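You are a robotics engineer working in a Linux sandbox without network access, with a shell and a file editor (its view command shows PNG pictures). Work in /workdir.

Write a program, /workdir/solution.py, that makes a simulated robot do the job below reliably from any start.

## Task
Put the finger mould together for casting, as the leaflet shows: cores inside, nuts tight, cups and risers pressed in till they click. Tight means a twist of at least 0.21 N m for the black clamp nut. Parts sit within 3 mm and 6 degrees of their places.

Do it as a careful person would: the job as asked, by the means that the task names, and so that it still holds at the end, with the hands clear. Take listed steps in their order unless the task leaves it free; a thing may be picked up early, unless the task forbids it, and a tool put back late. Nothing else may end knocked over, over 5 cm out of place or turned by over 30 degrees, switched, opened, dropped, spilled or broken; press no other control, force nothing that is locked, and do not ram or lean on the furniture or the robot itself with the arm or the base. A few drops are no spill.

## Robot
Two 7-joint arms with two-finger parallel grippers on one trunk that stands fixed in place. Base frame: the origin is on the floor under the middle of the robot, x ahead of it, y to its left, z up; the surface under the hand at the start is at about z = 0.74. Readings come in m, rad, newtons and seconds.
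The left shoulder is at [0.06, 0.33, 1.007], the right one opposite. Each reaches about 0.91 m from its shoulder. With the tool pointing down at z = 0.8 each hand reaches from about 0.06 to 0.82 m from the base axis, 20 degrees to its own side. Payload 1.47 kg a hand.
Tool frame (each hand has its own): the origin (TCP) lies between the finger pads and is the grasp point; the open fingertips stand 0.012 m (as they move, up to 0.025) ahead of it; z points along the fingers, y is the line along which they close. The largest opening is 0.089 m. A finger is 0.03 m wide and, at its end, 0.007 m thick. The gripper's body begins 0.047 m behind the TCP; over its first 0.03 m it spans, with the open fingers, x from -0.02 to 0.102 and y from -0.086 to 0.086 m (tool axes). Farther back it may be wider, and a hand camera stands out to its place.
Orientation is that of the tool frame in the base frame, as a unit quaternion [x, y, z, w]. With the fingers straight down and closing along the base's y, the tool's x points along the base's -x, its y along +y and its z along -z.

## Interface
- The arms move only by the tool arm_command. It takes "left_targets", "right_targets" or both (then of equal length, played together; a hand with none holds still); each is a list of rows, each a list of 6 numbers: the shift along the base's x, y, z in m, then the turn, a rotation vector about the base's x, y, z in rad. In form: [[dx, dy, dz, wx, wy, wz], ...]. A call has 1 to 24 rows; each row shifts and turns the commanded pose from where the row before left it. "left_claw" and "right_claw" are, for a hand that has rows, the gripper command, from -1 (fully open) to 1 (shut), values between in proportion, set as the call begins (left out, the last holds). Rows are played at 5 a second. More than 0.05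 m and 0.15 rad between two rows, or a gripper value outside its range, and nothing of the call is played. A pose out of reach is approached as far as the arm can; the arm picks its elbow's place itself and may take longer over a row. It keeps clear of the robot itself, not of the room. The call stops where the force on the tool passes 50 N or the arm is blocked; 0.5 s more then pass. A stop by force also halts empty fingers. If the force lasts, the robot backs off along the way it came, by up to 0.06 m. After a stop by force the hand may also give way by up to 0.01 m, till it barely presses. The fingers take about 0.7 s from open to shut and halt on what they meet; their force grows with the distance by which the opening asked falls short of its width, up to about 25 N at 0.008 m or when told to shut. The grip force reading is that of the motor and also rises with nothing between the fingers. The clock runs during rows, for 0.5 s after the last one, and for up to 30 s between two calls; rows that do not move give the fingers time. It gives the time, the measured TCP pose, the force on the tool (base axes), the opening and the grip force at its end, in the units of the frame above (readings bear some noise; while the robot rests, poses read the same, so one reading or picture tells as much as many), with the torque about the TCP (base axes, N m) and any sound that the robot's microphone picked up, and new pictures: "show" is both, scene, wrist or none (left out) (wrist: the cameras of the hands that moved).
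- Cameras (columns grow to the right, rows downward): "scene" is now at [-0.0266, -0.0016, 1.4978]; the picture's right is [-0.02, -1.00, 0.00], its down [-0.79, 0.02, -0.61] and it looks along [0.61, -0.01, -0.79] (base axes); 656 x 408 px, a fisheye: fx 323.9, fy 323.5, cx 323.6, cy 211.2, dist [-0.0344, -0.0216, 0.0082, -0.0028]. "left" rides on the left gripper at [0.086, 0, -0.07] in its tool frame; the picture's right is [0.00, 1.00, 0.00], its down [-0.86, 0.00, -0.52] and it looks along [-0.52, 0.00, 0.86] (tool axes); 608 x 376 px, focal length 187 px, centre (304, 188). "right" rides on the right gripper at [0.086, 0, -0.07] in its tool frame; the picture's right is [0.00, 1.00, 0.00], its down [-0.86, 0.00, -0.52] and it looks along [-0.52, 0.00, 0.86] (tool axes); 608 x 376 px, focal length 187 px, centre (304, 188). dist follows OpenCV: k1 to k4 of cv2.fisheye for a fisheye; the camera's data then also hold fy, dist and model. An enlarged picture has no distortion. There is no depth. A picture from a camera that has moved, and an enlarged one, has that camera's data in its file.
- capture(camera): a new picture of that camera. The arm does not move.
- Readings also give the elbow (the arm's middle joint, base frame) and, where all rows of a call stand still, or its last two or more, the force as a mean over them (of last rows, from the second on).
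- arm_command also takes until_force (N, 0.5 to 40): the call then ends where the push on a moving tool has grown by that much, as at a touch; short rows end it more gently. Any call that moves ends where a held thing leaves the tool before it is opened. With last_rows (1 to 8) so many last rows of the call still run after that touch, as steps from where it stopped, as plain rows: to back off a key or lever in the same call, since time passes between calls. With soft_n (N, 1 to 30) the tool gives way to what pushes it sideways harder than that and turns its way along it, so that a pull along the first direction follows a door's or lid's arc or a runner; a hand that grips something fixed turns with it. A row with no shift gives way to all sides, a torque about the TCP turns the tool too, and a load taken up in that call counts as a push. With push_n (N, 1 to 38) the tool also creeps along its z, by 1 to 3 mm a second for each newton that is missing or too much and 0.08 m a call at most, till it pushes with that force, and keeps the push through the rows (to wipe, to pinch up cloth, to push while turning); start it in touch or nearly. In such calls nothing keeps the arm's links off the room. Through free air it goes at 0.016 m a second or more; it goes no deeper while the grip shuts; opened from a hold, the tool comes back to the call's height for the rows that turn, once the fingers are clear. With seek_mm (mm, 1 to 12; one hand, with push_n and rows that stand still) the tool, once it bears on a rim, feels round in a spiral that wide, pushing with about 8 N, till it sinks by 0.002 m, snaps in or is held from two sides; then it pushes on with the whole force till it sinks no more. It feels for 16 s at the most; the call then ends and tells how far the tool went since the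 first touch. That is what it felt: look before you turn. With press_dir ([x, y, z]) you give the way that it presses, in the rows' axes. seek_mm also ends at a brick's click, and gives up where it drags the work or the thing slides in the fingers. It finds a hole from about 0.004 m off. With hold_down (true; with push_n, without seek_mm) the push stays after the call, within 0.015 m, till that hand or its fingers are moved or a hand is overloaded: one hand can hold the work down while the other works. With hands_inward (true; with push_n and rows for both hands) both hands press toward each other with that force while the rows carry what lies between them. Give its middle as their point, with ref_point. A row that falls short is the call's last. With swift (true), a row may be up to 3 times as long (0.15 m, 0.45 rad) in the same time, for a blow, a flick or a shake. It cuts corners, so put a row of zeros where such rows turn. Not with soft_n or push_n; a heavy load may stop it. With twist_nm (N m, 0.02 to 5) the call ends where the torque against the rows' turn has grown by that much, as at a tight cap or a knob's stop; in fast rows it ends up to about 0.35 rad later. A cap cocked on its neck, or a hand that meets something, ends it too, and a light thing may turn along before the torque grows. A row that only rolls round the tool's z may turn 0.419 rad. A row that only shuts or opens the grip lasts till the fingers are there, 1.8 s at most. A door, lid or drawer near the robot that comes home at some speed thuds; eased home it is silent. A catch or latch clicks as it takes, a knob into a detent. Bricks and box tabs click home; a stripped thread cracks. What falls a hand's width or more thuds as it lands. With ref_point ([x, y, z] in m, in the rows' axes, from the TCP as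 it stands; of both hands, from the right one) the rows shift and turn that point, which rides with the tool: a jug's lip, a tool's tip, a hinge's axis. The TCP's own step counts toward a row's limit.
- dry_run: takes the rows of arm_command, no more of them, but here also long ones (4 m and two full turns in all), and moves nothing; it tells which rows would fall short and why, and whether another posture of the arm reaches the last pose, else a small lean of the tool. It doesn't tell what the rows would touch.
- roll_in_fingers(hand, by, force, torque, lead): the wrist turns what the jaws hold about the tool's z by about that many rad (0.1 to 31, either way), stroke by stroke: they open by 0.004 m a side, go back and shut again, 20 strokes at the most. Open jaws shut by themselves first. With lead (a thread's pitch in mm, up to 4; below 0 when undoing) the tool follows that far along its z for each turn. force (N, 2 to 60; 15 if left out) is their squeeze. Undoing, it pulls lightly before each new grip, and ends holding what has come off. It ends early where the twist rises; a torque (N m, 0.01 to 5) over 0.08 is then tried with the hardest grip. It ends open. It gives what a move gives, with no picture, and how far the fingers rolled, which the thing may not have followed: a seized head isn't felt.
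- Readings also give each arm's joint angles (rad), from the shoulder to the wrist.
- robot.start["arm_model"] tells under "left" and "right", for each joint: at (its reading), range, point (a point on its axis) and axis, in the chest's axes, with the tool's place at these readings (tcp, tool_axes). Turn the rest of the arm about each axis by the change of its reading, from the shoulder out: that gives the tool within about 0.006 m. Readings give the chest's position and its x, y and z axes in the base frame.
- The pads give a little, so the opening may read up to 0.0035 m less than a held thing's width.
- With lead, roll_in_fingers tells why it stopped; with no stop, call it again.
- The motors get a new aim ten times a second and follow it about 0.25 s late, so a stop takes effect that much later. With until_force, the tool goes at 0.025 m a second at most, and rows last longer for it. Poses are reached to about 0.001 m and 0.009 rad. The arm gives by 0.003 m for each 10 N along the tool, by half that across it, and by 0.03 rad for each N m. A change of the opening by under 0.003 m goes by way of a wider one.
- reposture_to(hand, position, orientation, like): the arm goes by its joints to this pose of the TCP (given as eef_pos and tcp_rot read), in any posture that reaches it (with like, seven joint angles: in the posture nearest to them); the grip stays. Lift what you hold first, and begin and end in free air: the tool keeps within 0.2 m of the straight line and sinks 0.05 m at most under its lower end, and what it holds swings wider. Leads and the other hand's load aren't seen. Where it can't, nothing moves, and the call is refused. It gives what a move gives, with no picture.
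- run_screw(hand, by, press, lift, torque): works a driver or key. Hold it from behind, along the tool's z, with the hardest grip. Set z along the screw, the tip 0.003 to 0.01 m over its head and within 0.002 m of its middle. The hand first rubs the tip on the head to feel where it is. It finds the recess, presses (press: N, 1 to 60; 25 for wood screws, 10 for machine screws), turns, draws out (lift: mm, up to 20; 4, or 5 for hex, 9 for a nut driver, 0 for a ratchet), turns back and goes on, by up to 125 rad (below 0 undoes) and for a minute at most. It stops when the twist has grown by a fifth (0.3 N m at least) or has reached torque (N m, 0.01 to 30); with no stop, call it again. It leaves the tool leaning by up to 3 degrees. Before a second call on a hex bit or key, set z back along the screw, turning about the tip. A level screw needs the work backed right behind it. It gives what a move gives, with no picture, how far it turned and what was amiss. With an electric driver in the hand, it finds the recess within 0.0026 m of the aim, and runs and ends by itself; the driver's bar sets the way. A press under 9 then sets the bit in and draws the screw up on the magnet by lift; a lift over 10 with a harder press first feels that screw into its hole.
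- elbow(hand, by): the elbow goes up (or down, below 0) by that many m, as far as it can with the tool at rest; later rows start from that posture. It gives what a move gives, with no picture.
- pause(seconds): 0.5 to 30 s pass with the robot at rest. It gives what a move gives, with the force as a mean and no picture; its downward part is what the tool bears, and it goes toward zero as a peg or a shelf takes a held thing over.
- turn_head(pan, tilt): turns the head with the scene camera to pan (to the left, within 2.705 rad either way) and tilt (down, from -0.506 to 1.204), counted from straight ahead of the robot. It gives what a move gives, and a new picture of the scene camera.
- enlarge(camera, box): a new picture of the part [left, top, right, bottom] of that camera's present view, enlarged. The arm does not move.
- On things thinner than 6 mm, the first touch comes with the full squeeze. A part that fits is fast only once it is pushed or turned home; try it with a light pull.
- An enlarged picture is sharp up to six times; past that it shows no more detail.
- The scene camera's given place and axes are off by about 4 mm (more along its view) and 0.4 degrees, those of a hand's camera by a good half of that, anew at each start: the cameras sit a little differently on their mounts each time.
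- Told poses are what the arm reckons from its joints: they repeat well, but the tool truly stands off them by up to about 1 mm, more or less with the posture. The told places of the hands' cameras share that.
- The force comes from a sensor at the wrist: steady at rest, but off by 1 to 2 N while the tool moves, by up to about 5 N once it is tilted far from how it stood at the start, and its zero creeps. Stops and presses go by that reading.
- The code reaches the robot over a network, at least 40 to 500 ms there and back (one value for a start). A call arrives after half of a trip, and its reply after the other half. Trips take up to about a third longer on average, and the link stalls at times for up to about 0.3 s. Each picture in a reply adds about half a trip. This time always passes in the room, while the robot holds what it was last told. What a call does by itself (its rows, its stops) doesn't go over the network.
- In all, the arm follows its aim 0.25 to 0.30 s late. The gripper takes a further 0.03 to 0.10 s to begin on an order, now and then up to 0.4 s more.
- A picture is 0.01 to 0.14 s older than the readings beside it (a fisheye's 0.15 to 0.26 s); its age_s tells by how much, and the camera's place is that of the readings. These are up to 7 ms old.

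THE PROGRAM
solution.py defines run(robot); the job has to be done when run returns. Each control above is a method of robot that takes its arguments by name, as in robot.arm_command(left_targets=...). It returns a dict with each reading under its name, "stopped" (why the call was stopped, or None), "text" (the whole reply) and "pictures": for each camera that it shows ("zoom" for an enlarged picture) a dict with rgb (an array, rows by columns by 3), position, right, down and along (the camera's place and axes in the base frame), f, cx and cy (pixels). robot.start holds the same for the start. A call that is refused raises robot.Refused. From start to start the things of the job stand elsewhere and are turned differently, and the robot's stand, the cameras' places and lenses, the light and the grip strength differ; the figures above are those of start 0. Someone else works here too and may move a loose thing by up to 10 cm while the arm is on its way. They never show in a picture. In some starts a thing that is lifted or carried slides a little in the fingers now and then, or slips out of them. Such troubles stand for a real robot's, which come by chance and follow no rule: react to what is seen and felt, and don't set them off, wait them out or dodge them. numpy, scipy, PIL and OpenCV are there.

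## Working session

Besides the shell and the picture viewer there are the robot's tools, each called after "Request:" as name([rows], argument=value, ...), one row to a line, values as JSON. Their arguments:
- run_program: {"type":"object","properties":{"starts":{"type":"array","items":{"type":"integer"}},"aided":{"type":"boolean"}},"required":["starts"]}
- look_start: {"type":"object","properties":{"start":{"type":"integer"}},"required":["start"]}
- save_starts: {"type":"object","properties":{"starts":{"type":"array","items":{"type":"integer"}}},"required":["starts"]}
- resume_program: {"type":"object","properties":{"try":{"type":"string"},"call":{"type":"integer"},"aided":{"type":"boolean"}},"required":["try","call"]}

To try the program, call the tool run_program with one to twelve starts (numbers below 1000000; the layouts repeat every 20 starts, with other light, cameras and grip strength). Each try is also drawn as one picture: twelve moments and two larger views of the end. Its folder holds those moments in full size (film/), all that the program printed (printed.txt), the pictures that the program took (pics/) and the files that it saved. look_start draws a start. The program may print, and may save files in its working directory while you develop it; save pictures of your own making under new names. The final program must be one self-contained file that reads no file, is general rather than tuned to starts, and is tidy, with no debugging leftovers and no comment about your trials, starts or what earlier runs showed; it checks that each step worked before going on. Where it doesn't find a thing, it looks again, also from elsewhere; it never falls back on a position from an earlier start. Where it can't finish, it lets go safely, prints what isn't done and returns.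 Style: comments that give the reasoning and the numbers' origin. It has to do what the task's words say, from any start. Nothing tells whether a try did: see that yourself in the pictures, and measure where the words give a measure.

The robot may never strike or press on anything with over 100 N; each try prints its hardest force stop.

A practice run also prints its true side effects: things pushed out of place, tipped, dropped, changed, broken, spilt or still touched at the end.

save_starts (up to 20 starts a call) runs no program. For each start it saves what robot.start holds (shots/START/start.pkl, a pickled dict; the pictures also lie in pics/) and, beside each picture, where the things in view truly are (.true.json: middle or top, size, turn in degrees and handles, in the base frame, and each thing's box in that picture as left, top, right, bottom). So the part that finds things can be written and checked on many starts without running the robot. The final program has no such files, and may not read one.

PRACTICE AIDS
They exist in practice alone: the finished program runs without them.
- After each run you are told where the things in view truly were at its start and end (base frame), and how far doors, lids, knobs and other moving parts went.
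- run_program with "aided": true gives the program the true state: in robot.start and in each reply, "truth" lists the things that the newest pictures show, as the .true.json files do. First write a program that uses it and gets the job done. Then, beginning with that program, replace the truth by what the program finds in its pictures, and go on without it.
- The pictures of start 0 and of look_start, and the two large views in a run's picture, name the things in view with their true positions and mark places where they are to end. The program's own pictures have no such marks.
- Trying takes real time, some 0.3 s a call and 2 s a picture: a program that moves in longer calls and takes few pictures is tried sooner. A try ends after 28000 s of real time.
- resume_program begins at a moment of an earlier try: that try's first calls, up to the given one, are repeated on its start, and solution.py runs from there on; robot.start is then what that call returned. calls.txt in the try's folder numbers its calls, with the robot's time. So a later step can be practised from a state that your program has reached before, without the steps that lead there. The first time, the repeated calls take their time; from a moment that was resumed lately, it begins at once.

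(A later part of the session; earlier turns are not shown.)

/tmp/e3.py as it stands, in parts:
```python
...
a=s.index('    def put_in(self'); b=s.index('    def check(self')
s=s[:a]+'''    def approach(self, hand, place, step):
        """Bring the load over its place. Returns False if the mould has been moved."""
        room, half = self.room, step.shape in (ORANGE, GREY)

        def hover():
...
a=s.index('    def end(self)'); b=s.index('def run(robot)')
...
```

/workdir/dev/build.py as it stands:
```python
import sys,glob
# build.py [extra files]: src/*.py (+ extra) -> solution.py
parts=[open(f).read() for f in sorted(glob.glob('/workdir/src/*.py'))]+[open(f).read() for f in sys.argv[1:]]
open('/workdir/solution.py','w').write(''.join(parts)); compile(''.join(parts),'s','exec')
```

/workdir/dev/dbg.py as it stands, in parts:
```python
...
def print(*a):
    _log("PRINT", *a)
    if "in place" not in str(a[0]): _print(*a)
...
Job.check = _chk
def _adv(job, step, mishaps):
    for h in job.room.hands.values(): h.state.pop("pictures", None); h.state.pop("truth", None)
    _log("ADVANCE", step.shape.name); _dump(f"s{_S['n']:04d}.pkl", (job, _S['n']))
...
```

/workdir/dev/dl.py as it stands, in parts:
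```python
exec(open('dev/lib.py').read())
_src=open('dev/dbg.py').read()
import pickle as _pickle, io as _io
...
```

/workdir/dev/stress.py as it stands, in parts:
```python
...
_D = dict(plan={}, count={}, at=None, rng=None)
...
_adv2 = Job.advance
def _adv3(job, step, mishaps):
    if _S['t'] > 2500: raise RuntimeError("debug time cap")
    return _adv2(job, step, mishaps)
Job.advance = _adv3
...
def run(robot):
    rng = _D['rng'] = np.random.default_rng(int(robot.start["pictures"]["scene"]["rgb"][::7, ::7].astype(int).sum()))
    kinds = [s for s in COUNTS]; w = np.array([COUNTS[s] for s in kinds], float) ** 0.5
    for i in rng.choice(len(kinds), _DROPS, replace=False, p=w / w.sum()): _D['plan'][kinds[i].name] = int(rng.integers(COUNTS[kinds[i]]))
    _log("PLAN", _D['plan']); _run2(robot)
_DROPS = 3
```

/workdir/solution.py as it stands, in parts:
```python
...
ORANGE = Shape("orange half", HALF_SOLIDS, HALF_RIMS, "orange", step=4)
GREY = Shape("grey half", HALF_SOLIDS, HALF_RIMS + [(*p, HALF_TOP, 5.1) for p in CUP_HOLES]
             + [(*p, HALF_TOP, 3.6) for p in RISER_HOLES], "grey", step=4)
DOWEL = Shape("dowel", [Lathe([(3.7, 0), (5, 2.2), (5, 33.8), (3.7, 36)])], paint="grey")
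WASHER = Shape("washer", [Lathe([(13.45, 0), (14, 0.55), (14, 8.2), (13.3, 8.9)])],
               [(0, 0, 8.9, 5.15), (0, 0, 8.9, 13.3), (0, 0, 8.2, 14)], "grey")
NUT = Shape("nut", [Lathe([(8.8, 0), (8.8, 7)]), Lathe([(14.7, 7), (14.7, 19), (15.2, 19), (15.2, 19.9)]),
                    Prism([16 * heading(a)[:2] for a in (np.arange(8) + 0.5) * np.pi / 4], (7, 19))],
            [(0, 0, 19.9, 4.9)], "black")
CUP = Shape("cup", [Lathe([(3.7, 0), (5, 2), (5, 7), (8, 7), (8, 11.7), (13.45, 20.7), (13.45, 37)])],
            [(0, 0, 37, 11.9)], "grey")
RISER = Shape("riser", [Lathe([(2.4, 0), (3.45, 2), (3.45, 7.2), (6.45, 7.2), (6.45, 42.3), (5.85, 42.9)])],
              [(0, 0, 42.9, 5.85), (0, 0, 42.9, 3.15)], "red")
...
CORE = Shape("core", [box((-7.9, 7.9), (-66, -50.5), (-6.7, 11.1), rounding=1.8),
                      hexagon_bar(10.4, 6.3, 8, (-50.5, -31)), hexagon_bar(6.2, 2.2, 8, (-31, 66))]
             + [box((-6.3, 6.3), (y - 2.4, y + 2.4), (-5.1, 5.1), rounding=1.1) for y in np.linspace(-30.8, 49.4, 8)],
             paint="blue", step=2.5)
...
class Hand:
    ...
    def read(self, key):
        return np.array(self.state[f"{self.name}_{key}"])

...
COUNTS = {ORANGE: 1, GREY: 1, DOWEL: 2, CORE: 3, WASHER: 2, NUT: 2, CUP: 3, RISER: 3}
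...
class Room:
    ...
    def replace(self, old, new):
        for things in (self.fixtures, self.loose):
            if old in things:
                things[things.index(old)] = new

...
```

```bash
cd /workdir; cat src/e_arm.py
```

```text
# ---------------------------------------------------------------------------
# The arms.
# ---------------------------------------------------------------------------

DOWN = np.diag([-1.0, 1.0, -1.0])
OPEN = 0.0888
SHOULDERS = {"left": np.array([0.06, 0.33, 1.007]), "right": np.array([0.06, -0.33, 1.007])}
# Link sizes, from the joint axes in robot.start["arm_model"].
UPPER_ARM, FOREARM, FOREARM_KINK, WRIST_BACK, WRIST_SIDE = 0.2977, 0.3512, 0.2225, 0.2468, 0.076
# From shoulder to wrist the stretched arm spans 0.649 m.
LONGEST_SPAN = 0.64
# The force reading wanders by 1 to 2 N each way in a move, so 5 N is the lightest sure touch.
TOUCH = 5


class Mishap(Exception):
    """A step didn't go as meant. It is tried again from what is then seen."""


def ahead(opening):
    """How far the fingertips stand ahead of the TCP: the fingers swing on links."""
    return np.interp(opening, [0, 0.011, 0.027, 0.044, 0.067, 0.089], [0.0245, 0.0251, 0.0251, 0.0239, 0.0197, 0.0124])


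def upright(p, yaw):
    """A tool pose with the fingers straight down and the camera on the side given by yaw."""
    return pose(p, turn(EZ * (yaw + np.pi)) @ DOWN)


@lru_cache(None)
def gripper(shut, opened):
    """Points on the gripper (tool frame) as it goes between two openings, and the room to leave under each."""
    def strip(a, b, xs, room, step):
        line = np.linspace(a, b, int(np.linalg.norm(np.subtract(b, a)) / step) + 2)
        return [(x, side * y, z, room) for y, z in line for x in xs for side in (1, -1)]

    w, tip = opened / 2 / MM, ahead(shut) / MM
    rows = strip((shut / 2 / MM, tip), (w + 7, tip), np.linspace(-15.5, 15.5, 7), 0.7, 4)
    for y in (w, w + 7):
        rows += strip((y, tip - 3), (y, tip - 40), (-15.5, 15.5), 0.7, 6)
    rows += strip((w + 13.5, tip - 8.5), (w + 34, tip - 60), (-8, 8), 0.7, 6)
    rows += strip((w + 34, tip - 60), (54 + 0.72 * w, -41 - 0.44 * w), (-12, 12), 4, 6)
    rows += strip((0, -47), (51, -47), (-20, 0, 18, 37), 5, 12) + strip((0, -62), (17, -62), (55, 70, 89, 108), 5, 12)
    rows += strip((51, -47), (51, -165), (-24, 38), 8, 20) + strip((0, -105), (17, -105), (108,), 5, 12)
    # Opposite the camera sits a box.
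    rows += strip((0, -72), (18, -72), (-40,), 4, 9) + strip((0, -165), (38, -165), (-38,), 8, 19)
    for y in (0, 9, 18):
        rows += strip((y, -72), (y, -122), (-56,), 4, 10)
    # The wrist stands out to a side that changes with the posture, so it counts as a disc.
    rows += [(*115 * heading(a)[:2], -250, 15) for a in np.arange(24) * np.pi / 12]
    rows = np.array(rows) * MM
    return rows[:, :3], rows[:, 3]


class Jaws:
    """The edges of the fully open fingers that their own camera sees. They tell how it sits on its mount."""
    LINES = np.array([[(-11, 44.4, 10.45), (12, 44.4, 10.45)], [(-14.86, 44.4, 8), (-14.86, 44.4, -22)],
                      [(15.25, 51.4, 9), (15.25, 51.4, -4)], [(13, 47.5, 12.15), (13, 50.3, 12.15)],
                      [(7, 58.47, 1), (7, 58.47, -20)]]) * MM

    def __init__(self):
        ends = np.vstack([self.LINES, self.LINES * [1, -1, 1]])
        self.points = np.vstack([np.linspace(a, b, 12) for a, b in ends])
        self.tangents = np.repeat(unit(ends[:, 1] - ends[:, 0]), 12, 0)
        self.middle, self.radius = self.points.mean(0), 0.05

    def outline(self, eye):
        return self.points, self.tangents, np.ones(len(self.points))


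class Posture:
    """How an arm with its elbow at the top holds each of some tool poses."""

    def __init__(self, shoulder, tools):
        p, x, z = tools[..., :3, 3], tools[..., :3, 0], tools[..., :3, 2]
        forearm = unit((p - shoulder) * [1, 1, 0])
        for _ in range(10):
            self.side = unit(forearm - z * dot(forearm, z))
            span = p - WRIST_BACK * z - WRIST_SIDE * self.side - shoulder
            length, self.out = np.sqrt(dot(span, span)), unit(span * [1, 1, 0])
            fold = np.arccos(np.clip((length ** 2 + FOREARM ** 2 - UPPER_ARM ** 2) / (2 * length * FOREARM), -1, 1))
            pitch = np.arcsin(span[..., 2:] / length) - fold - FOREARM_KINK
            forearm = self.out * np.cos(pitch) + EZ * np.sin(pitch)
        under = self.out * np.sin(pitch) - EZ * np.cos(pitch)
        self.span = length[..., 0]
        self.swivel = np.arctan2(dot(z, np.cross(forearm, under)), dot(z, under))[..., 0]
        self.bend = np.arccos(np.clip(dot(forearm, z), -1, 1))[..., 0]
        self.roll = -np.arctan2(dot(np.cross(self.side, x), z), dot(self.side, x))[..., 0]

    @property
    def strain(self):
        """A cost that grows toward the stretched arm, the last joint's ends and the straight wrist."""
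        roll, swivel = np.abs(self.roll), np.abs(self.swivel)
        cost = (40 * np.maximum(self.span - 0.6, 0) + 30 * np.maximum(0.3 - self.span, 0) + 0.1 * roll
                + 1.5 * np.maximum(roll - 1.8, 0) + 4 * np.maximum(0.6 - self.bend, 0) + 2 * np.maximum(swivel - 1.2, 0))
        fair = (self.span < LONGEST_SPAN) & (self.span > 0.19) & (roll < 2.6) & (self.bend > 0.35) & (swivel < 1.9)
        return np.where(fair, cost, np.inf)


def blend(A, B, share):
    return shifted(turned(A, share * rotvec(B[:3, :3] @ A[:3, :3].T)), share * (B[:3, 3] - A[:3, 3]))


def steps(A, B, step):
    """Even rows from A to B."""
    count = int(np.ceil(max(gap(A, B)[0] / step, gap(A, B)[1] / 0.1, 0.5)))
    return [blend(A, B, (k + 1) / count) for k in range(count)]


def paced(way):
    """Rows along a way, at nine tenths of the longest row allowed, with a soft start and end."""
    effort = np.r_[0, np.cumsum([max(d / 0.045, a / 0.135, 1e-9) for d, a in map(gap, way, way[1:])])]
    if effort[-1] < 0.15:
        return [way[-1]]
    count = int(np.ceil(effort[-1])) + 2
    speed = np.minimum(3, np.minimum(np.arange(1, count + 1), np.arange(count, 0, -1)))
    marks = np.interp(np.cumsum(speed) / speed.sum() * effort[-1], effort, np.arange(len(way)))
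    return [blend(way[int(k)], way[min(int(k) + 1, len(way) - 1)], k % 1) for k in marks]


class Load:
    """What a hand holds: the part's shape, the grip that was meant, and the tool's pose G in the part's frame."""

    def __init__(self, shape, grip, G):
        self.shape, self.grip, self.G = shape, grip, G


class Hand:
    def __init__(self, robot, name, state):
        self.robot, self.name, self.state = robot, name, state
        self.shoulder, self.load, self.sounds = SHOULDERS[name], None, ""
        # Rows are steps of the commanded pose, which no reading tells; it is reckoned here.
        self.aim = self.pose
        self.rest = upright((0.22, 0.72 * np.sign(self.shoulder[1]), 1.05), 0)
        # The camera in the tool frame: as the robot tells it (a running mean), and as it truly sits.
        self.told, self.sightings = inverse(self.pose) @ View(state["pictures"][name]).told, 1
        self.camera = self.told

    def read(self, key):
        return np.array(self.state[f"{self.name}_{key}"])

    @property
    def pose(self):
        return pose(self.read("eef_pos"), Rotation.from_quat(self.read("tcp_rot")).as_matrix())

    @property
    def opening(self):
        return float(self.read("opening"))

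    def call(self, control, **arguments):
        reply = getattr(self.robot, control)(**arguments)
        self.state.update(reply)
        self.sounds += str(reply.get("heard") or "")
        return reply

    def rows(self, chain):
        return {f"{self.name}_targets": [[*map(float, B[:3, 3] - A[:3, 3]), *map(float, rotvec(B[:3, :3] @ A[:3, :3].T))]
                                         for A, B in zip(chain, chain[1:])]}

    def play(self, poses, opening=None, **feel):
        """Go through these poses. A stop is a mishap, unless the call is one that feels for something."""
        claw = {} if opening is None else {f"{self.name}_claw": float(np.clip(1 - 2 * opening / OPEN, -1, 1))}
        for first in range(0, len(poses), 24):
            chain = [self.aim, *poses[first:first + 24]]
            reply = self.call("arm_command", **self.rows(chain), **claw, **feel)
            self.aim, claw = chain[-1], {}
            distance, angle = gap(self.aim, self.pose)
            if reply["stopped"] or "push_n" in feel or distance > 4 * MM or angle > 0.05:
                self.aim = self.pose
                break
            # The joints stick by up to 1 mm, at random; only a share of what is read is drift of the reckoning.
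            self.aim = blend(self.aim, self.pose, 0.35)
        if self.load and self.opening < 0.55 * self.load.grip.width:
            name, self.load = self.load.shape.name, None
            raise Mishap(f"the {name} has left the fingers")
        if reply["stopped"] and not feel:
            raise Mishap(f"the {self.name} hand was stopped: {reply['stopped']}")
        return reply

    def go(self, T, opening=None):
        self.play(paced([self.aim, T]), opening)

    def claw(self, opening):
        self.play([self.aim], opening)

    def lift(self, height):
        """Straight up; slowly over the first 12 mm, where the fingers or their load are still among things."""
        clear = shifted(self.aim, min(height, 12 * MM) * EZ)
        self.play(steps(self.aim, clear, 4 * MM) + paced([clear, shifted(self.aim, height * EZ)]))

    def seek(self, force, width):
        """Feel round for a hole, in a spiral of this many mm, and push into it."""
        self.play([self.aim] * 2, push_n=force, seek_mm=width, press_dir=[0, 0, -1])

    def roll(self, by, **how):
        reply = self.call("roll_in_fingers", hand=self.name, by=by, force=15, **how)
        self.aim = self.pose
        return reply

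    def sweep(self, A, B, count=60):
        """Poses from A to B that pass the shoulder at a distance and turn the last joint within its range."""
        s = np.linspace(0, 1, count)[:, None]
        rolls = Posture(self.shoulder, np.array([A, B])).roll
        if A is self.aim:
            now = self.read("joint angles")[6] * np.sign(self.shoulder[1])
            rolls[0] = now + wrap(rolls[0] - now)
        tools = np.tile(np.eye(4), (count, 1, 1))
        p = A[:3, 3] + s * (B[:3, 3] - A[:3, 3])
        out = (p - self.shoulder) * [1, 1, 0]
        radius = np.sqrt(dot(out, out))
        tools[:, :3, 3] = p + unit(out) * np.maximum(min(0.35, radius[0, 0], radius[-1, 0]) - radius, 0)
        z = tools[:, :3, 2] = unit(A[:3, 2] + s * (B[:3, 2] - A[:3, 2]))
        side, roll = Posture(self.shoulder, tools).side, rolls[0] + s * (rolls[1] - rolls[0])
        x = tools[:, :3, 0] = side * np.cos(roll) - np.cross(z, side) * np.sin(roll)
        tools[:, :3, 1] = np.cross(z, x)
        return tools

    def lack(self, tools, terrain, clear):
        """How much higher each tool pose must be for the hand and its load to clear the terrain by that much."""
        widths = [self.load.grip.width] if self.load else [0.0, OPEN / 2, OPEN]
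        points = [gripper(width, width)[0] for width in widths]
        points += [carry(inverse(self.load.G), self.load.shape.skin)] if self.load else []
        points = carry_each(tools, np.vstack(points))
        return np.max(terrain.under(points, -1) + clear - points[..., 2], 1)

    def above(self, T, height, terrain):
        """The pose over T by that height, or by as much more as clears the terrain."""
        return shifted(T, max(height, self.lack(T[None], terrain, 10 * MM)[0]) * EZ)

    def drawn_in(self, tools):
        """Tool poses, each moved toward the shoulder by as much as the arm would be overstretched."""
        tools, posture = tools.copy(), Posture(self.shoulder, tools)
        tools[..., :3, 3] -= posture.out * np.maximum(posture.span - LONGEST_SPAN + MM, 0)[..., None]
        return tools

    def travel(self, T, terrain, opening=None):
        """To T, 25 mm clear of all things (10 mm on a short way), and no higher: what slips out shouldn't fall far."""
        T = self.drawn_in(T)
        way = self.sweep(self.aim, T)
        short = gap(self.aim, T)[0] < 0.03 and gap(self.aim, T)[1] < 0.3
        along = np.cumsum([0] + [d + 0.1 * a for d, a in map(gap, way, way[1:])])
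        for _ in range(2):
            need = way[:, 2, 3] + self.lack(way, terrain, 10 * MM if short else 25 * MM)
            ramps = need - 0.6 * np.maximum(np.abs(along[:, None] - along) - 0.04, 0)
            way[:, 2, 3] = np.maximum(way[:, 2, 3], ramps.max(1))
            way = self.drawn_in(way)
        self.play(paced([self.aim, way[0]]) + paced(way) + paced([way[-1], T]), opening)
        for again in (True, False):
            distance, angle = gap(self.pose, T)
            if distance < 4 * MM and angle < 0.03:
                return
            if again and distance < 0.05:
                self.raise_elbow()
                self.go(T)
        raise Mishap(f"the {self.name} hand fell short of its aim")

    def park(self, terrain):
        """Out of the other hand's way, and out of the head camera's view of the table."""
        if gap(self.pose, self.rest)[0] > 0.02:
            self.travel(self.rest, terrain, None if self.load else OPEN)

    def raise_elbow(self, beyond=0.0):
        """The elbow drifts as the arm works, but poses are planned with it at the top."""
        out = Posture(self.shoulder, self.pose).out
        if abs(np.cross(out, self.read("elbow") - self.shoulder)[2]) > beyond:
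            self.call("elbow", hand=self.name, by=0.2)

    def reaches(self, stops):
        """Whether the arm itself says that it can go through these poses."""
        chain = [self.aim]
        for T in stops:
            chain += [T] if gap(chain[-1], T)[1] < 0.01 else list(self.sweep(chain[-1], T, 9)[1:])
        try:
            return "fall short" not in self.robot.dry_run(**self.rows(chain))["text"]
        except self.robot.Refused:
            return False

    def look(self, points, margin=8):
        """An enlarged view (six times at the most) that takes in these points."""
        q = carry(inverse(self.pose @ self.camera), points)
        half = np.array([304, 188])
        uv = half + 187 * q[:, :2] / np.maximum(q[:, 2:], 0.01)
        low, high = np.clip([uv.min(0) - margin, uv.max(0) + margin], 0, 2 * half)
        reach = half * np.clip(np.max((high - low) / half / 2), 1 / 6, 1)
        middle = np.clip((low + high) / 2, reach, 2 * half - reach)
        reply = self.call("enlarge", camera=self.name, box=[int(v) for v in (*(middle - reach), *(middle + reach))])
        view = View(reply["pictures"]["zoom"])
        # The camera's told pose is finer than the tool's reading, so the tool's pose is taken from it.
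        self.sightings += 1
        self.told = blend(self.told, inverse(self.pose) @ view.told, 1 / self.sightings)
        view.tool = view.told @ inverse(self.told)
        view.frame = view.tool @ self.camera
        # The pads swell round what they hold, and hide up to a millimetre of it on each side.
        tip = pose((0, self.opening / 2 - 1.2 * MM * bool(self.load), ahead(self.opening)))
        view.blinds = [Thing(FINGER, view.tool @ tip), Thing(FINGER, view.tool @ flat(0, 0, 0, np.pi) @ tip), Thing(PALM, view.tool)]
        return view

    def calibrate(self):
        """Find the camera's true pose from the open fingers. Returns whether they were seen well."""
        jaws = Thing(Jaws(), self.pose)
        view = self.look(carry(self.pose, jaws.shape.points), 20)
        view.blinds, jaws.pose = [], view.tool
        for reach in (6 * MM, 2 * MM):
            jaws = fit(jaws.shape, jaws.pose, [view], 0.004, 0.006, reach, pivot=self.camera[:3, 3], prior=view.tool)
        if jaws.score > 0.7:
            self.camera = inverse(jaws.pose) @ view.frame
        return jaws.score > 0.7
```

```bash
cd /workdir; python3 - <<'E'
s=open('dev/stress.py').read()
s=s.replace("def _adv3(job, step, mishaps):","def _adv3(job, step):").replace("_adv2(job, step, mishaps)","_adv2(job, step)")
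s=s.replace("""    kinds = [s for s in COUNTS]; w = np.array([COUNTS[s] for s in kinds], float) ** 0.5
    for i in rng.choice(len(kinds), _DROPS, replace=False, p=w / w.sum()): _D['plan'][kinds[i].name] = int(rng.integers(COUNTS[kinds[i]]))
""","""    for kinds in _DROPS:
        kind = kinds[rng.integers(len(kinds))]; _D['plan'][kind.name] = int(rng.integers(COUNTS[kind]))
""").replace("_DROPS = 3","_DROPS = [(ORANGE, DOWEL, CORE), (GREY, WASHER, NUT, CUP, RISER)]")
open('dev/stress.py','w').write(s)
s=open('dev/dbg.py').read()
s=s.replace("def _adv(job, step, mishaps):","def _adv(job, step):")
open('dev/dbg.py','w').write(s)
E
python3 dev/build.py dev/dbg.py dev/stress.py; python3 -m pyflakes solution.py 2>&1 | head -20; cat dev/plan_all.sh; cat dev/t_plan.py | head -30; cat src/f_plan.py
```

```text
python3.13: No module named pyflakes
export OMP_NUM_THREADS=1; (python3 dev/t_plan.py 0 1 2 3 4 5 6 7 8 9 > /tmp/f1.txt 2>&1 & python3 dev/t_plan.py 10 11 12 13 14 15 16 17 18 19 > /tmp/f2.txt 2>&1; wait); cat /tmp/f1.txt /tmp/f2.txt
exec(open('dev/t_find.py').read().split('if __name__')[0])
import copy
SH={s.name:s for s in (PLATE,ORANGE,GREY,CORE,DOWEL,WASHER,CUP,RISER,NUT,RACK,BLOCK,LEAFLET)}
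def load(n):
    room=Room.__new__(Room); room.hands={}; room.fixtures,room.loose,room.refuted,room.vacated=[],[],[],[]; room.mould,room.built,room.assembly=None,[(PLATE,np.eye(4))],[]
    for name,T,s,lo,hi in pickle.load(open(f'dev/found{n}.pkl','rb')):
        sh=SH.get(name) or Shape('clutter',[box(*zip(lo/MM,hi/MM))],step=50)
        if sh is CORE and T[2,2]<-.5: T=rolled(T)[2]
        if sh is PLATE: room.set_mould(T)
        else: (room.loose if sh in COUNTS else room.fixtures).append(Thing(sh,T,s))
    tr=truth(n); off=np.array([t for t in tr if 'plate' in t['name']][0]['centre'])[:2]-room.mould[:2,3]; eye=np.array([-.01,0,1.49])
    for i,t in enumerate(room.loose):
        if t.shape is CORE:
            c=min([x for x in tr if 'core' in x['name']],key=lambda x:np.linalg.norm(x['centre']-t.middle))
            if np.linalg.norm(c['centre']-t.middle)<.03:
                T=min(rolled(t.pose),key=lambda R:abs(np.degrees(np.arccos(R[2,2].clip(-1,1)))-c['tilt'])+.1*np.degrees(gap(R,t.pose)[1])); m=carry(T,CORE.middle)
                room.loose[i]=Thing(CORE,slid(T,m,eye,c['centre'][2]-m[2]))
        elif t.shape is NUT and t.pose[2,2]<.9: room.loose[i]=Thing(NUT,flat(*t.middle[:2],TABLE))
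        else: room.loose[i]=grounded(t,eye,room.fixtures)
    job=Job.__new__(Job); job.room=room; job.shunned=[]; job.steps=[Step(*s) for s in LEAFLET_STEPS]; return job
def tilt(m): return round(np.degrees(np.arccos(-m.tool[2,2].clip(-1,1))))
def settled(shape,M):
    T=levelled(shape,M); return Thing(shape,shifted(T,(bottom(shape,M)-bottom(shape,T))*EZ))
for n in map(int,sys.argv[1:]):
    t0=time.time(); job=load(n); room=job.room; out=[]
    for step in job.steps:
        k=0
        while step.places and k<6:
            k+=1
            try: part,place=job.choose(step)


# ---------------------------------------------------------------------------
# Planning: which hand takes a part, how, and whether it must be set down and
# taken anew on the way. Hands always come and go straight up and down.
# ---------------------------------------------------------------------------

# Room beside the part for each finger as it comes, and as it lets go.
SLACK_TO_TAKE, SLACK_TO_LEAVE = 4 * MM, 3 * MM
# Beyond this the wrist comes down to the table.
MOST_TILT = np.radians(51)
# Costs: of a grasp that only keeps each of the MARGINS, and of setting a part down to take it anew.
CROWDING, REGRASP = np.array([6, 2.5, 1, 0.3, 0]), 6


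class Grip:
    """A way to hold a part: the middle of the fingertips (mm), the way the fingers point and the line on which
    they close, in the part's frame. With a final grip the part can be put into the mould."""

    def __init__(self, tip, way, closing, width, cost=0.0, final=True):
        self.width, self.cost, self.final = width * MM, cost, final
        self.G = pose(np.array(tip) * MM - way * ahead(self.width), np.array([np.cross(closing, way), closing, way]).T)


def round_grips(width, most, table):
    """Grips across a round part. Each row has the angle between the fingers and the axis, how far the pads' one
    corner reaches past the axis, the height of their lowest corner, and the cost. The pads are 31 mm wide.
    Up to the angle most, a grip will do for putting the part in; a nut can only be spun about the tool's axis."""
    grips = []
    for angle, past, low, cost in table:
        sine, cosine = np.sin(np.radians(angle)), np.cos(np.radians(angle))
        tip = (15.5 * abs(cosine) - past, 0, low + 15.5 * sine)
        grips += [Grip(tip, -np.array([sine, 0, cosine]), side * EY, width, cost, angle <= most) for side in (1, -1)]
    return grips


def core_grips():
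    # Only the head stands out of the mould. It is best held with the camera over the core's length.
    grips = []
    for (pitch, y), side in product([(0, -60), (0, -51), (0.2, -59), (-0.2, -61), (0.42, -58), (-0.42, -62)], (1, -1)):
        cost = 1.5 * (side < 0) + 2 * abs(pitch) + 0.5 * (y > -55)
        grips.append(Grip((0, y, 4 + 3 * abs(pitch)), turn(EX * pitch) @ -EZ, side * EX, 16, cost))
    # Any way up, it can be moved by three of its ribs.
    for y, side in product((-19, 4, 26), (1, -1)):
        for way, closing, width in ((EZ, EX, 12.4), (-EZ, EX, 12.4), (EX, EZ, 10), (-EX, EZ, 10)):
            grips.append(Grip(3 * way + y * EY, way, side * closing, width, 0.3 + abs(y + 19) / 40, False))
    # To roll it, a corner of the head is held end to end, just short of the neck (4.9 mm from the axis).
    for angle, side in product(np.radians([45, -45, 135, -135]), (1, -1)):
        out = turn(EY * angle) @ EZ
        tip = 6.2 * out - 58 * EY + 3 * out * [1, 0, -1]
        grips.append(Grip(tip, -out, side * EY, 16, 1 + 3 * (out[2] < 0), False))
    return grips


def end_grips(length, past):
    """A peg that lies along a wall can still be held end to end."""
    return [Grip((-past, 0, length / 2), -EX, side * EZ, length, 2.5, False) for side in (1, -1)]


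# Standing parts are held by their upper end, which stays out of the mould. Lying ones are held at a slant with a
# corner of the pads, so that the hand leans about as far to take them as to set them upright. Past 90 degrees
# the grips are for a part that stands on its head.
EARS = [Grip((85 * side, 0, 2), -EZ, side * EY, 38) for side in (1, -1)]
GRIPS = {
    ORANGE: EARS, GREY: EARS, CORE: core_grips(),
    DOWEL: round_grips(10, 40, [(0, 15.5, 21, 0), (20, 21, 20, 0.3), (35, 17.4, 19, 0.6), (40, 3.9, 9, 1),
                                (90, 3.9, 2.5, 1), (90, 3.9, 18, 2)]) + end_grips(36, 3.4),
    WASHER: round_grips(28, 15, [(0, 15.5, 1.5, 0), (0, 25, 1.5, 1.5), (15, 23, 1.3, 1)]),
    NUT: round_grips(29.6, 0, [(0, 15.5, 8, 0), (20, 20, 5, 0.5), (42, 12, 1.5, 1), (90, 8, -2.5, 1), (138, 12, -2.3, 1)]),
    CUP: round_grips(26.9, 35, [(0, 15.5, 22, 0), (20, 21, 19, 0.3), (35, 12, 14, 0.5), (68, 9, 14, 1), (68, 9, 2, 2), (135, 12, 13.5, 1)]),
    RISER: round_grips(12.9, 43, [(0, 15.5, 26, 0), (20, 21, 24, 0.3), (35, 17.4, 22, 0.6), (43, 5.3, 12, 1),
                                  (90, 5.3, 10, 1), (90, 5.3, -8, 2), (90, 5.3, 26, 2), (137, 5.3, 8, 2)]) + end_grips(42.9, 4.5)}


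def twins(shape):
    """The turns after which a part looks the same."""
    turns = spun(np.eye(4), {ORANGE: 1, GREY: 1, CORE: 1, NUT: 8}.get(shape, 24))
    ends = [np.eye(4)] + [turned(np.eye(4), EX * np.pi, shape.middle)] * (shape is DOWEL)
    return np.array([end @ T for end in ends for T in turns])


def ways_to_rest(shape):
    """Poses in which a part may be left on the table, each with three in which it may be let go for that:
    a core or a cup that leans a little settles by itself, which spares the hand some tilt."""
    ways = []
    for tilt in TILTS.get(shape, (0,))[:4 if shape is CORE else 2]:
        leans = (0, 14, -14) if shape is CORE else (0, 10, 21) if tilt and shape is CUP else (0, 0, 0)
        count = 12 if tilt or shape in (CORE, ORANGE, GREY) else 1
        ways += zip(*(spun(resting(shape, tilt + lean), count) for lean in leans))
    return np.array(ways)


def crowding(tools, grip, slack, terrain):
    """The cost of the room that the gripper has at each of these poses; infinite where it has none."""
    points, room = gripper(grip.width, grip.width + 2 * slack)
    points = carry_each(np.float32(tools), np.float32(points))
    cost, left = np.full(len(tools), np.inf), np.arange(len(tools))
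    for level in range(len(MARGINS)):
        left = left[np.all(points[left, :, 2] - room > terrain.under(points[left], level), 1)]
        cost[left] = CROWDING[level]
    return cost


class Move:
    """A hand with a grip on a part at pose T, and the cost of all that is then still to do."""

    def __init__(self, cost, hand, grip, T, final=False):
        self.cost, self.hand, self.grip, self.T, self.final = cost, hand, grip, T, final
        self.tool = T @ grip.G


class Planner:
    """The cheapest chain of grips that takes a part to the goal; with no goal, to any free place (of those given)."""

    def __init__(self, shape, goal, terrain, spots, shunned):
        self.shape, self.goal, self.terrain, self.spots, self.shunned = shape, goal, terrain, spots, shunned
        self.grips, self.widened = GRIPS[shape], False
        # For each hand and grip: the cost from holding the part so, where it goes next, and whether that is the goal.
        size = len(SHOULDERS), len(self.grips)
        self.cost, self.next, self.final = np.full(size, np.inf), np.zeros((*size, 4, 4)), np.zeros(size, bool)
        if goal is not None:
            costs, poses = self.rate((goal @ twins(shape))[None], SLACK_TO_LEAVE, 2.5)
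            self.cost, self.next = np.where([grip.final for grip in self.grips], costs[0], np.inf), poses[0]
            self.final[:] = True

    def rate(self, poses, slack, tilt_cost):
        """For each row of a part's poses, each hand and each grip: the least cost in the row, and its pose."""
        costs = np.full((*poses.shape[:2], len(SHOULDERS), len(self.grips)), np.inf)
        for g, grip in enumerate(self.grips):
            tools = poses @ grip.G
            tilt = np.arccos(np.clip(-tools[..., 2, 2], -1, 1))
            # With one finger much lower than the other, the lower one meets the ground first.
            fair = (tilt < MOST_TILT) & (np.abs(tools[..., 2, 1]) < 0.47)
            tools = tools[fair]
            cost = crowding(tools, grip, slack, self.terrain) + tilt_cost * (tilt[fair] / (np.pi / 4)) ** 2
            for h, (name, shoulder) in enumerate(SHOULDERS.items()):
                total = cost + Posture(shoulder, tools).strain
                for hand, T, penalty in self.shunned:
                    near = (np.linalg.norm(tools[:, :3, 3] - T[:3, 3], axis=1) < 0.012) & (np.sum(tools[:, :3, :3] * T[:3, :3], (1, 2)) > 2.9)
                    total[near & (hand == name)] += penalty
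                costs[fair, h, g] = total
        return costs.min(1), poses[np.arange(len(poses))[:, None, None], costs.argmin(1)]

    def widen(self):
        """Add the chains that lead over free places of the table, with up to three changes of grip."""
        self.widened, shape = True, self.shape
        ways = ways_to_rest(shape)
        leaving = np.array([pose(spot) @ ways for spot in self.spots()]).reshape(-1, 3, 4, 4)
        under = self.terrain.under(carry_each(leaving[:, 0], shape.skin[::max(1, len(shape.skin) // 150)]), -1)
        leaving = leaving[np.ptp(under, axis=1) < 0.3 * MM]
        if not len(leaving):
            return
        stops, turns = leaving[:, 0], twins(shape)
        take = self.rate(stops[:, None] @ turns, SLACK_TO_TAKE, 1.5)[0] + [grip.cost for grip in self.grips]
        leaving = leaving if shape in (CORE, CUP) else leaving[:, :1]
        put, poses = self.rate((leaving[:, :, None] @ turns).reshape(len(stops), -1, 4, 4), SLACK_TO_LEAVE, 1.5)
        # Pegs stand on feet of 5 to 7 mm.
        put += REGRASP + 3 * (shape in (DOWEL, CUP, RISER)) * (stops[:, 2, 2, None, None] > 0.9)
        for _ in range(3):
            onward = (take + (0 if self.goal is None else self.cost)).min((1, 2))
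            total = put + onward[:, None, None]
            better = total.min(0) < self.cost
            self.next[better] = np.take_along_axis(poses, total.argmin(0)[None, ..., None, None], 0)[0][better]
            self.cost[better], self.final[better] = total.min(0)[better], False

    def grasps(self, T):
        """For each hand and grip, the cost of taking the part at T, and which of its twin poses that is meant for."""
        costs, poses = self.rate((T @ twins(self.shape))[None], SLACK_TO_TAKE, 1.5)
        return costs[0] + [grip.cost for grip in self.grips], poses[0]

    def take(self, T, ready=None):
        """How to take the part that lies at T. A hand that is there already is changed only for a clear gain."""
        costs, poses = self.grasps(T)
        costs += [[2.5 * (ready not in (None, name))] for name in SHOULDERS]
        if not self.widened and (costs + self.cost).min() > REGRASP + costs.min():
            self.widen()
        h, g = np.unravel_index((costs + self.cost).argmin(), costs.shape)
        return Move((costs + self.cost)[h, g], list(SHOULDERS)[h], self.grips[g], poses[h, g])

    def put(self, hand, grip):
        """Where a part that is held so should go."""
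        h, g = list(SHOULDERS).index(hand), self.grips.index(grip)
        if not self.widened and self.cost[h, g] > REGRASP:
            self.widen()
        return Move(self.cost[h, g], hand, grip, self.next[h, g], self.final[h, g])
```

```bash
cd /workdir; cat > dev/names.py <<'E'
import ast,builtins,dis,types,sys,re
src=open('solution.py').read(); g={}; exec(compile(src,'s','exec'),g)
def walk(c):
    for i in dis.get_instructions(c):
        if i.opname in('LOAD_GLOBAL',) and i.argval not in g and not hasattr(builtins,i.argval): print('undefined',i.argval,c.co_name)
    for k in c.co_consts:
        if isinstance(k,types.CodeType): walk(k)
walk(compile(src,'s','exec'))
t=ast.parse(src)
defs=[n.name for n in ast.walk(t) if isinstance(n,(ast.FunctionDef,ast.ClassDef))]+[k for k in g if k.isupper()]+[a.asname or a.name for n in ast.walk(t) if isinstance(n,(ast.Import,ast.ImportFrom)) for a in n.names]
print('unused',[d for d in set(defs) if len(re.findall(r'\b'+d+r'\b',src))<2 and not d.startswith('__')])
for f in ast.walk(t):
    if isinstance(f,ast.FunctionDef):
        st={n.id for n in ast.walk(f) if isinstance(n,ast.Name) and isinstance(n.ctx,ast.Store)}|{a.arg for a in f.args.args}; ld={n.id for n in ast.walk(f) if isinstance(n,ast.Name) and isinstance(n.ctx,ast.Load)}
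        u=st-ld-{'_','self'}
        if u and len(sys.argv)>1: print('unused local',f.name,u)
E
python3 dev/build.py; python3 dev/names.py 1; python3 dev/build.py dev/dbg.py dev/stress.py; python3 dev/names.py
```

```text
unused []
unused local match_anyhow {'slanted'}
unused local outline {'eye'}
unused local press_home {'shape'}
unused ['reducer_override', 'persistent_load', 'persistent_id']
```

Request:
run_program(starts=[21,24,29,30], aided=true)

```text
start 21: the program ran to its end; ended at 2792 s after 1213 calls; force stops 0; side effects: none; picture: runs/023_start21/film.png
truly, at the start (base frame, m): clamp plate middle [0.483, 0.109, 0.773], turned -89.0 degrees; orange mould half middle [0.334, 0.331, 0.748], turned -89.0 degrees; grey mould half middle [0.507, 0.356, 0.748], turned -110.0 degrees; finger core middle [0.497, -0.182, 0.768], turned 98.0 degrees; finger core middle [0.353, -0.31, 0.752], turned -16.0 degrees; finger core middle [0.631, -0.185, 0.748], turned -16.0 degrees; steel dowel middle [0.596, 0.171, 0.758], turned 35.0 degrees; clamp washer middle [0.375, -0.003, 0.744], turned 143.0 degrees; steel dowel middle [0.371, 0.046, 0.758], turned -161.0 degrees; clamp washer middle [0.261, 0.001, 0.744], turned -90.0 degrees; pouring cup middle [0.507, -0.298, 0.758], turned -40.0 degrees; vent riser middle [0.319, 0.159, 0.761], turned -44.0 degrees; pouring cup middle [0.573, -0.004, 0.758], turned 21.0 degrees; vent riser middle [0.58, -0.228, 0.761], turned -117.0 degrees; pouring cup middle [0.341, -0.054, 0.758], turned 94.0 degrees; vent riser middle [0.245, 0.031, 0.746], turned 47.0 degrees
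truly, at the end (base frame, m): clamp plate middle [0.483, 0.109, 0.773], turned -89.0 degrees; orange mould half middle [0.482, 0.109, 0.758], turned -89.0 degrees; grey mould half middle [0.483, 0.109, 0.774], turned -90.0 degrees; finger core middle [0.473, 0.143, 0.768], turned -90.0 degrees; finger core middle [0.314, 0.295, 0.748], turned -30.0 degrees; finger core middle [0.363, 0.334, 0.748], turned -31.0 degrees; steel dowel middle [0.596, 0.171, 0.758], turned 35.0 degrees; clamp washer middle [0.375, -0.003, 0.744], turned 143.0 degrees; steel dowel middle [0.344, 0.151, 0.758], turned -141.0 degrees; clamp washer middle [0.261, 0.001, 0.744], turned -90.0 degrees; pouring cup middle [0.507, -0.298, 0.758], turned -40.0 degrees; vent riser middle [0.331, 0.115, 0.752], turned 97.0 degrees; pouring cup middle [0.573, -0.004, 0.758], turned 21.0 degrees; vent riser middle [0.572, -0.213, 0.746], turned -127.0 degrees; pouring cup middle [0.341, -0.054, 0.758], turned 94.0 degrees; vent riser middle [0.245, 0.031, 0.746], turned 47.0 degrees
orange half: the fingers didn't close on it
orange half: the fingers didn't close on it
FORCED DROP orange half row 7/12 at [0.348, 0.307, 0.834]
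orange half: the orange half has left the fingers
the orange half stopped 60.0 mm short of home
the orange half stopped 59.5 mm short of home
dowel: the mould isn't where it was
dowel: the mould wasn't found
dowel: the mould wasn't found
dowel: the mould wasn't found
dowel: the mould wasn't found
dowel: the mould wasn't found
dowel: the mould wasn't found
STEP FAILED dowel the mould wasn't found
the core stopped 8.3 mm short of home
core: the core has left the fingers
core: the mould wasn't found
core: something stands where it was to be set down
core: the mould isn't where it was
core: the mould wasn't found
core: something stands where it was to be set down
core: the mould wasn't found
STEP FAILED core the mould wasn't found
washer: it can't be seen from over its grasp
washer: no hand can look there
washer: no hand can look there
washer: no hand can look there
washer: no hand can look there
washer: no hand can look there
washer: no hand can look there
STEP FAILED washer no hand can look there
nut: no hand can look there
nut: no hand can look there
nut: no hand can look there
nut: no hand can look there
nut: no hand can look there
nut: no hand can look there
nut: no hand can look there
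STEP FAILED nut no hand can look there
cup: no hand can look there
cup: no hand can look there
cup: no hand can look there
Traceback (most recent call last):
  File "solution.py", line 2438, in run
    try: _run(robot)
         ~~~~^^^^^^^
  File "solution.py", line 2285, in run
    job.do(step)
    ~~~~~~^^^^^^
  File "solution.py", line 2460, in _do2
    try: _do(job, step)
         ~~~^^^^^^^^^^^
  File "solution.py", line 1886, in do
    self.advance(step)
    ~~~~~~~~~~~~^^^^^^
  File "solution.py", line 2467, in _adv3
    if _S['t'] > 2500: raise RuntimeError("debug time cap")
                       ^^^^^^^^^^^^^^^^^^^^^^^^^^^^^^^^^^^^
RuntimeError: debug time cap

start 24: the program ran to its end; ended at 1904 s after 809 calls; force stops 0; side effects: none; picture: runs/023_start24/film.png
truly, at the start (base frame, m): clamp plate middle [0.525, 0.055, 0.773], turned -90.0 degrees; orange mould half middle [0.36, 0.278, 0.748], turned -89.0 degrees; grey mould half middle [0.568, 0.33, 0.748], turned -88.0 degrees; finger core middle [0.441, 0.203, 0.748], turned -5.0 degrees; finger core middle [0.456, -0.178, 0.766], turned -77.0 degrees; finger core middle [0.565, -0.145, 0.768], turned 160.0 degrees; steel dowel middle [0.641, 0.089, 0.758], turned -179.0 degrees; clamp washer middle [0.423, 0.016, 0.744], turned -180.0 degrees; steel dowel middle [0.632, -0.002, 0.758], turned -38.0 degrees; clamp washer middle [0.394, -0.341, 0.744], turned 2.0 degrees; pouring cup middle [0.446, -0.12, 0.767], turned -16.0 degrees; vent riser middle [0.637, 0.117, 0.761], turned -4.0 degrees; pouring cup middle [0.449, -0.32, 0.758], turned 17.0 degrees; vent riser middle [0.54, -0.308, 0.746], turned 1.0 degrees; pouring cup middle [0.659, -0.246, 0.758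], turned 108.0 degrees; vent riser middle [0.634, -0.168, 0.761], turned -118.0 degrees
truly, at the end (base frame, m): clamp plate middle [0.524, 0.055, 0.773], turned -90.0 degrees; orange mould half middle [0.524, 0.055, 0.758], turned -90.0 degrees; grey mould half middle [0.524, 0.055, 0.774], turned -90.0 degrees; finger core middle [0.516, 0.021, 0.768], turned -90.0 degrees; finger core middle [0.515, 0.055, 0.768], turned -90.0 degrees; finger core middle [0.515, 0.089, 0.768], turned -90.0 degrees; steel dowel middle [0.566, -0.001, 0.768], turned -134.0 degrees; clamp washer middle [0.524, 0.139, 0.786], turned -150.0 degrees; steel dowel middle [0.585, 0.067, 0.745], turned 5.0 degrees; clamp washer middle [0.525, -0.028, 0.786], turned 32.0 degrees; pouring cup middle [0.496, 0.021, 0.794], turned 0.0 degrees; vent riser middle [0.558, 0.055, 0.797], turned 69.0 degrees; pouring cup middle [0.496, 0.055, 0.794], turned 107.0 degrees; vent riser middle [0.557, 0.089, 0.797], turned -67.0 degrees; pouring cup middle [0.495, 0.089, 0.794], turned 158.0 degrees; vent riser middle [0.558, 0.021, 0.797], turned -111.0 degrees
FORCED DROP dowel row 5/10 at [0.585, 0.082, 0.836]
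dowel: the dowel has left the fingers
dowel: no hand can get at it
dowel: no hand can get at it
dowel: no hand can get at it
dowel: it isn't where it seemed to be
dowel: it isn't where it seemed to be
dowel: the right hand fell short of its aim
STEP FAILED dowel the right hand fell short of its aim
FORCED DROP riser row 6/11 at [0.586, 0.058, 0.858]
riser: the riser has left the fingers
riser: no hand can get at it
riser: the fingers didn't close on it
not done: 1 x dowel

start 29: the program ran to its end; ended at 879 s after 384 calls; force stops 0; side effects: none; picture: runs/023_start29/film.png
truly, at the start (base frame, m): clamp plate middle [0.451, -0.023, 0.773], turned 179.0 degrees; orange mould half middle [0.274, 0.308, 0.748], turned -90.0 degrees; grey mould half middle [0.449, 0.273, 0.748], turned 70.0 degrees; finger core middle [0.319, -0.135, 0.767], turned -90.0 degrees; finger core middle [0.309, 0.093, 0.748], turned -128.0 degrees; finger core middle [0.293, -0.334, 0.752], turned -146.0 degrees; steel dowel middle [0.317, 0.148, 0.758], turned -23.0 degrees; clamp washer middle [0.265, 0.16, 0.744], turned -102.0 degrees; steel dowel middle [0.242, -0.045, 0.758], turned 66.0 degrees; clamp washer middle [0.439, -0.331, 0.744], turned -94.0 degrees; pouring cup middle [0.324, -0.174, 0.767], turned -25.0 degrees; vent riser middle [0.535, -0.112, 0.761], turned -58.0 degrees; pouring cup middle [0.411, -0.309, 0.758], turned 57.0 degrees; vent riser middle [0.323, -0.044, 0.761], turned 128.0 degrees; pouring cup middle [0.507, -0.296, 0.758], turned -33.0 degrees; vent riser middle [0.533, 0.061, 0.761], turned 28.0 degrees
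truly, at the end (base frame, m): clamp plate middle [0.451, -0.023, 0.773], turned 179.0 degrees; orange mould half middle [0.451, -0.023, 0.758], turned 179.0 degrees; grey mould half middle [0.465, -0.1, 0.783], turned 136.0 degrees; finger core middle [0.485, -0.015, 0.768], turned 179.0 degrees; finger core middle [0.417, -0.013, 0.768], turned 179.0 degrees; finger core middle [0.45, -0.015, 0.768], turned 179.0 degrees; steel dowel middle [0.506, -0.066, 0.768], turned -53.0 degrees; clamp washer middle [0.265, 0.16, 0.744], turned -102.0 degrees; steel dowel middle [0.394, -0.065, 0.768], turned 79.0 degrees; clamp washer middle [0.439, -0.331, 0.744], turned -94.0 degrees; pouring cup middle [0.325, -0.234, 0.761], turned -18.0 degrees; vent riser middle [0.54, -0.114, 0.746], turned 4.0 degrees; pouring cup middle [0.411, -0.309, 0.758], turned 57.0 degrees; vent riser middle [0.323, -0.044, 0.761], turned 128.0 degrees; pouring cup middle [0.507, -0.296, 0.758], turned -33.0 degrees; vent riser middle [0.533, 0.061, 0.761], turned 28.0 degrees
FORCED DROP core row 9/21 at [0.397, -0.138, 0.836]
core: the core has left the fingers
FORCED DROP grey half row 12/19 at [0.397, -0.025, 0.858]
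grey half: the grey half has left the fingers
grey half: none is to be seen
grey half: none is to be seen
grey half: none is to be seen
grey half: none is to be seen
grey half: none is to be seen
grey half: none is to be seen
STEP FAILED grey half none is to be seen
giving up: none is to be seen
not done: 1 x grey half, 2 x washer, 2 x nut, 3 x cup, 3 x riser

start 30: the program ran to its end; ended at 2295 s after 875 calls; force stops 0; side effects: none; picture: runs/023_start30/film.png
truly, at the start (base frame, m): clamp plate middle [0.525, 0.105, 0.773], turned -90.0 degrees; orange mould half middle [0.384, 0.371, 0.748], turned -94.0 degrees; grey mould half middle [0.583, 0.36, 0.748], turned -91.0 degrees; finger core middle [0.337, -0.027, 0.757], turned 3.0 degrees; finger core middle [0.515, -0.158, 0.768], turned -95.0 degrees; finger core middle [0.346, -0.226, 0.756], turned 180.0 degrees; steel dowel middle [0.6, 0.202, 0.758], turned 179.0 degrees; clamp washer middle [0.423, 0.165, 0.744], turned 33.0 degrees; steel dowel middle [0.626, 0.195, 0.758], turned -173.0 degrees; clamp washer middle [0.343, 0.002, 0.744], turned -119.0 degrees; pouring cup middle [0.543, -0.296, 0.758], turned -44.0 degrees; vent riser middle [0.408, 0.125, 0.761], turned -140.0 degrees; pouring cup middle [0.68, -0.195, 0.758], turned -176.0 degrees; vent riser middle [0.446, -0.267, 0.761], turned 101.0 degrees; pouring cup middle [0.613, -0.233, 0.767], turned 165.0 degrees; vent riser middle [0.668, -0.242, 0.761], turned -20.0 degrees
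truly, at the end (base frame, m): clamp plate middle [0.524, 0.105, 0.773], turned -89.0 degrees; orange mould half middle [0.524, 0.105, 0.758], turned -89.0 degrees; grey mould half middle [0.524, 0.106, 0.774], turned -89.0 degrees; finger core middle [0.515, 0.139, 0.768], turned -89.0 degrees; finger core middle [0.516, 0.105, 0.768], turned -89.0 degrees; finger core middle [0.516, 0.071, 0.768], turned -89.0 degrees; steel dowel middle [0.567, 0.05, 0.768], turned 162.0 degrees; clamp washer middle [0.526, 0.022, 0.786], turned -57.0 degrees; steel dowel middle [0.565, 0.162, 0.768], turned -164.0 degrees; clamp washer middle [0.523, 0.188, 0.786], turned -89.0 degrees; pouring cup middle [0.496, 0.139, 0.794], turned -178.0 degrees; vent riser middle [0.558, 0.14, 0.797], turned 160.0 degrees; pouring cup middle [0.497, 0.071, 0.794], turned -136.0 degrees; vent riser middle [0.559, 0.072, 0.797], turned 162.0 degrees; pouring cup middle [0.613, -0.233, 0.767], turned 165.0 degrees; vent riser middle [0.558, 0.106, 0.797], turned 11.0 degrees
orange half: the fingers didn't close on it
FORCED DROP orange half row 7/13 at [0.42, 0.346, 0.834]
orange half: the orange half has left the fingers
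orange half: no hand can get at it
orange half: no hand can get at it
FORCED DROP cup row 11/19 at [0.512, -0.022, 0.883]
cup: the cup has left the fingers
cup: no hand can get at it
cup: no hand can get at it
cup: no hand can get at it
cup: no hand can get at it
cup: no hand can get at it
cup: no hand can get at it
STEP FAILED cup no hand can get at it
not done: 1 x cup
```

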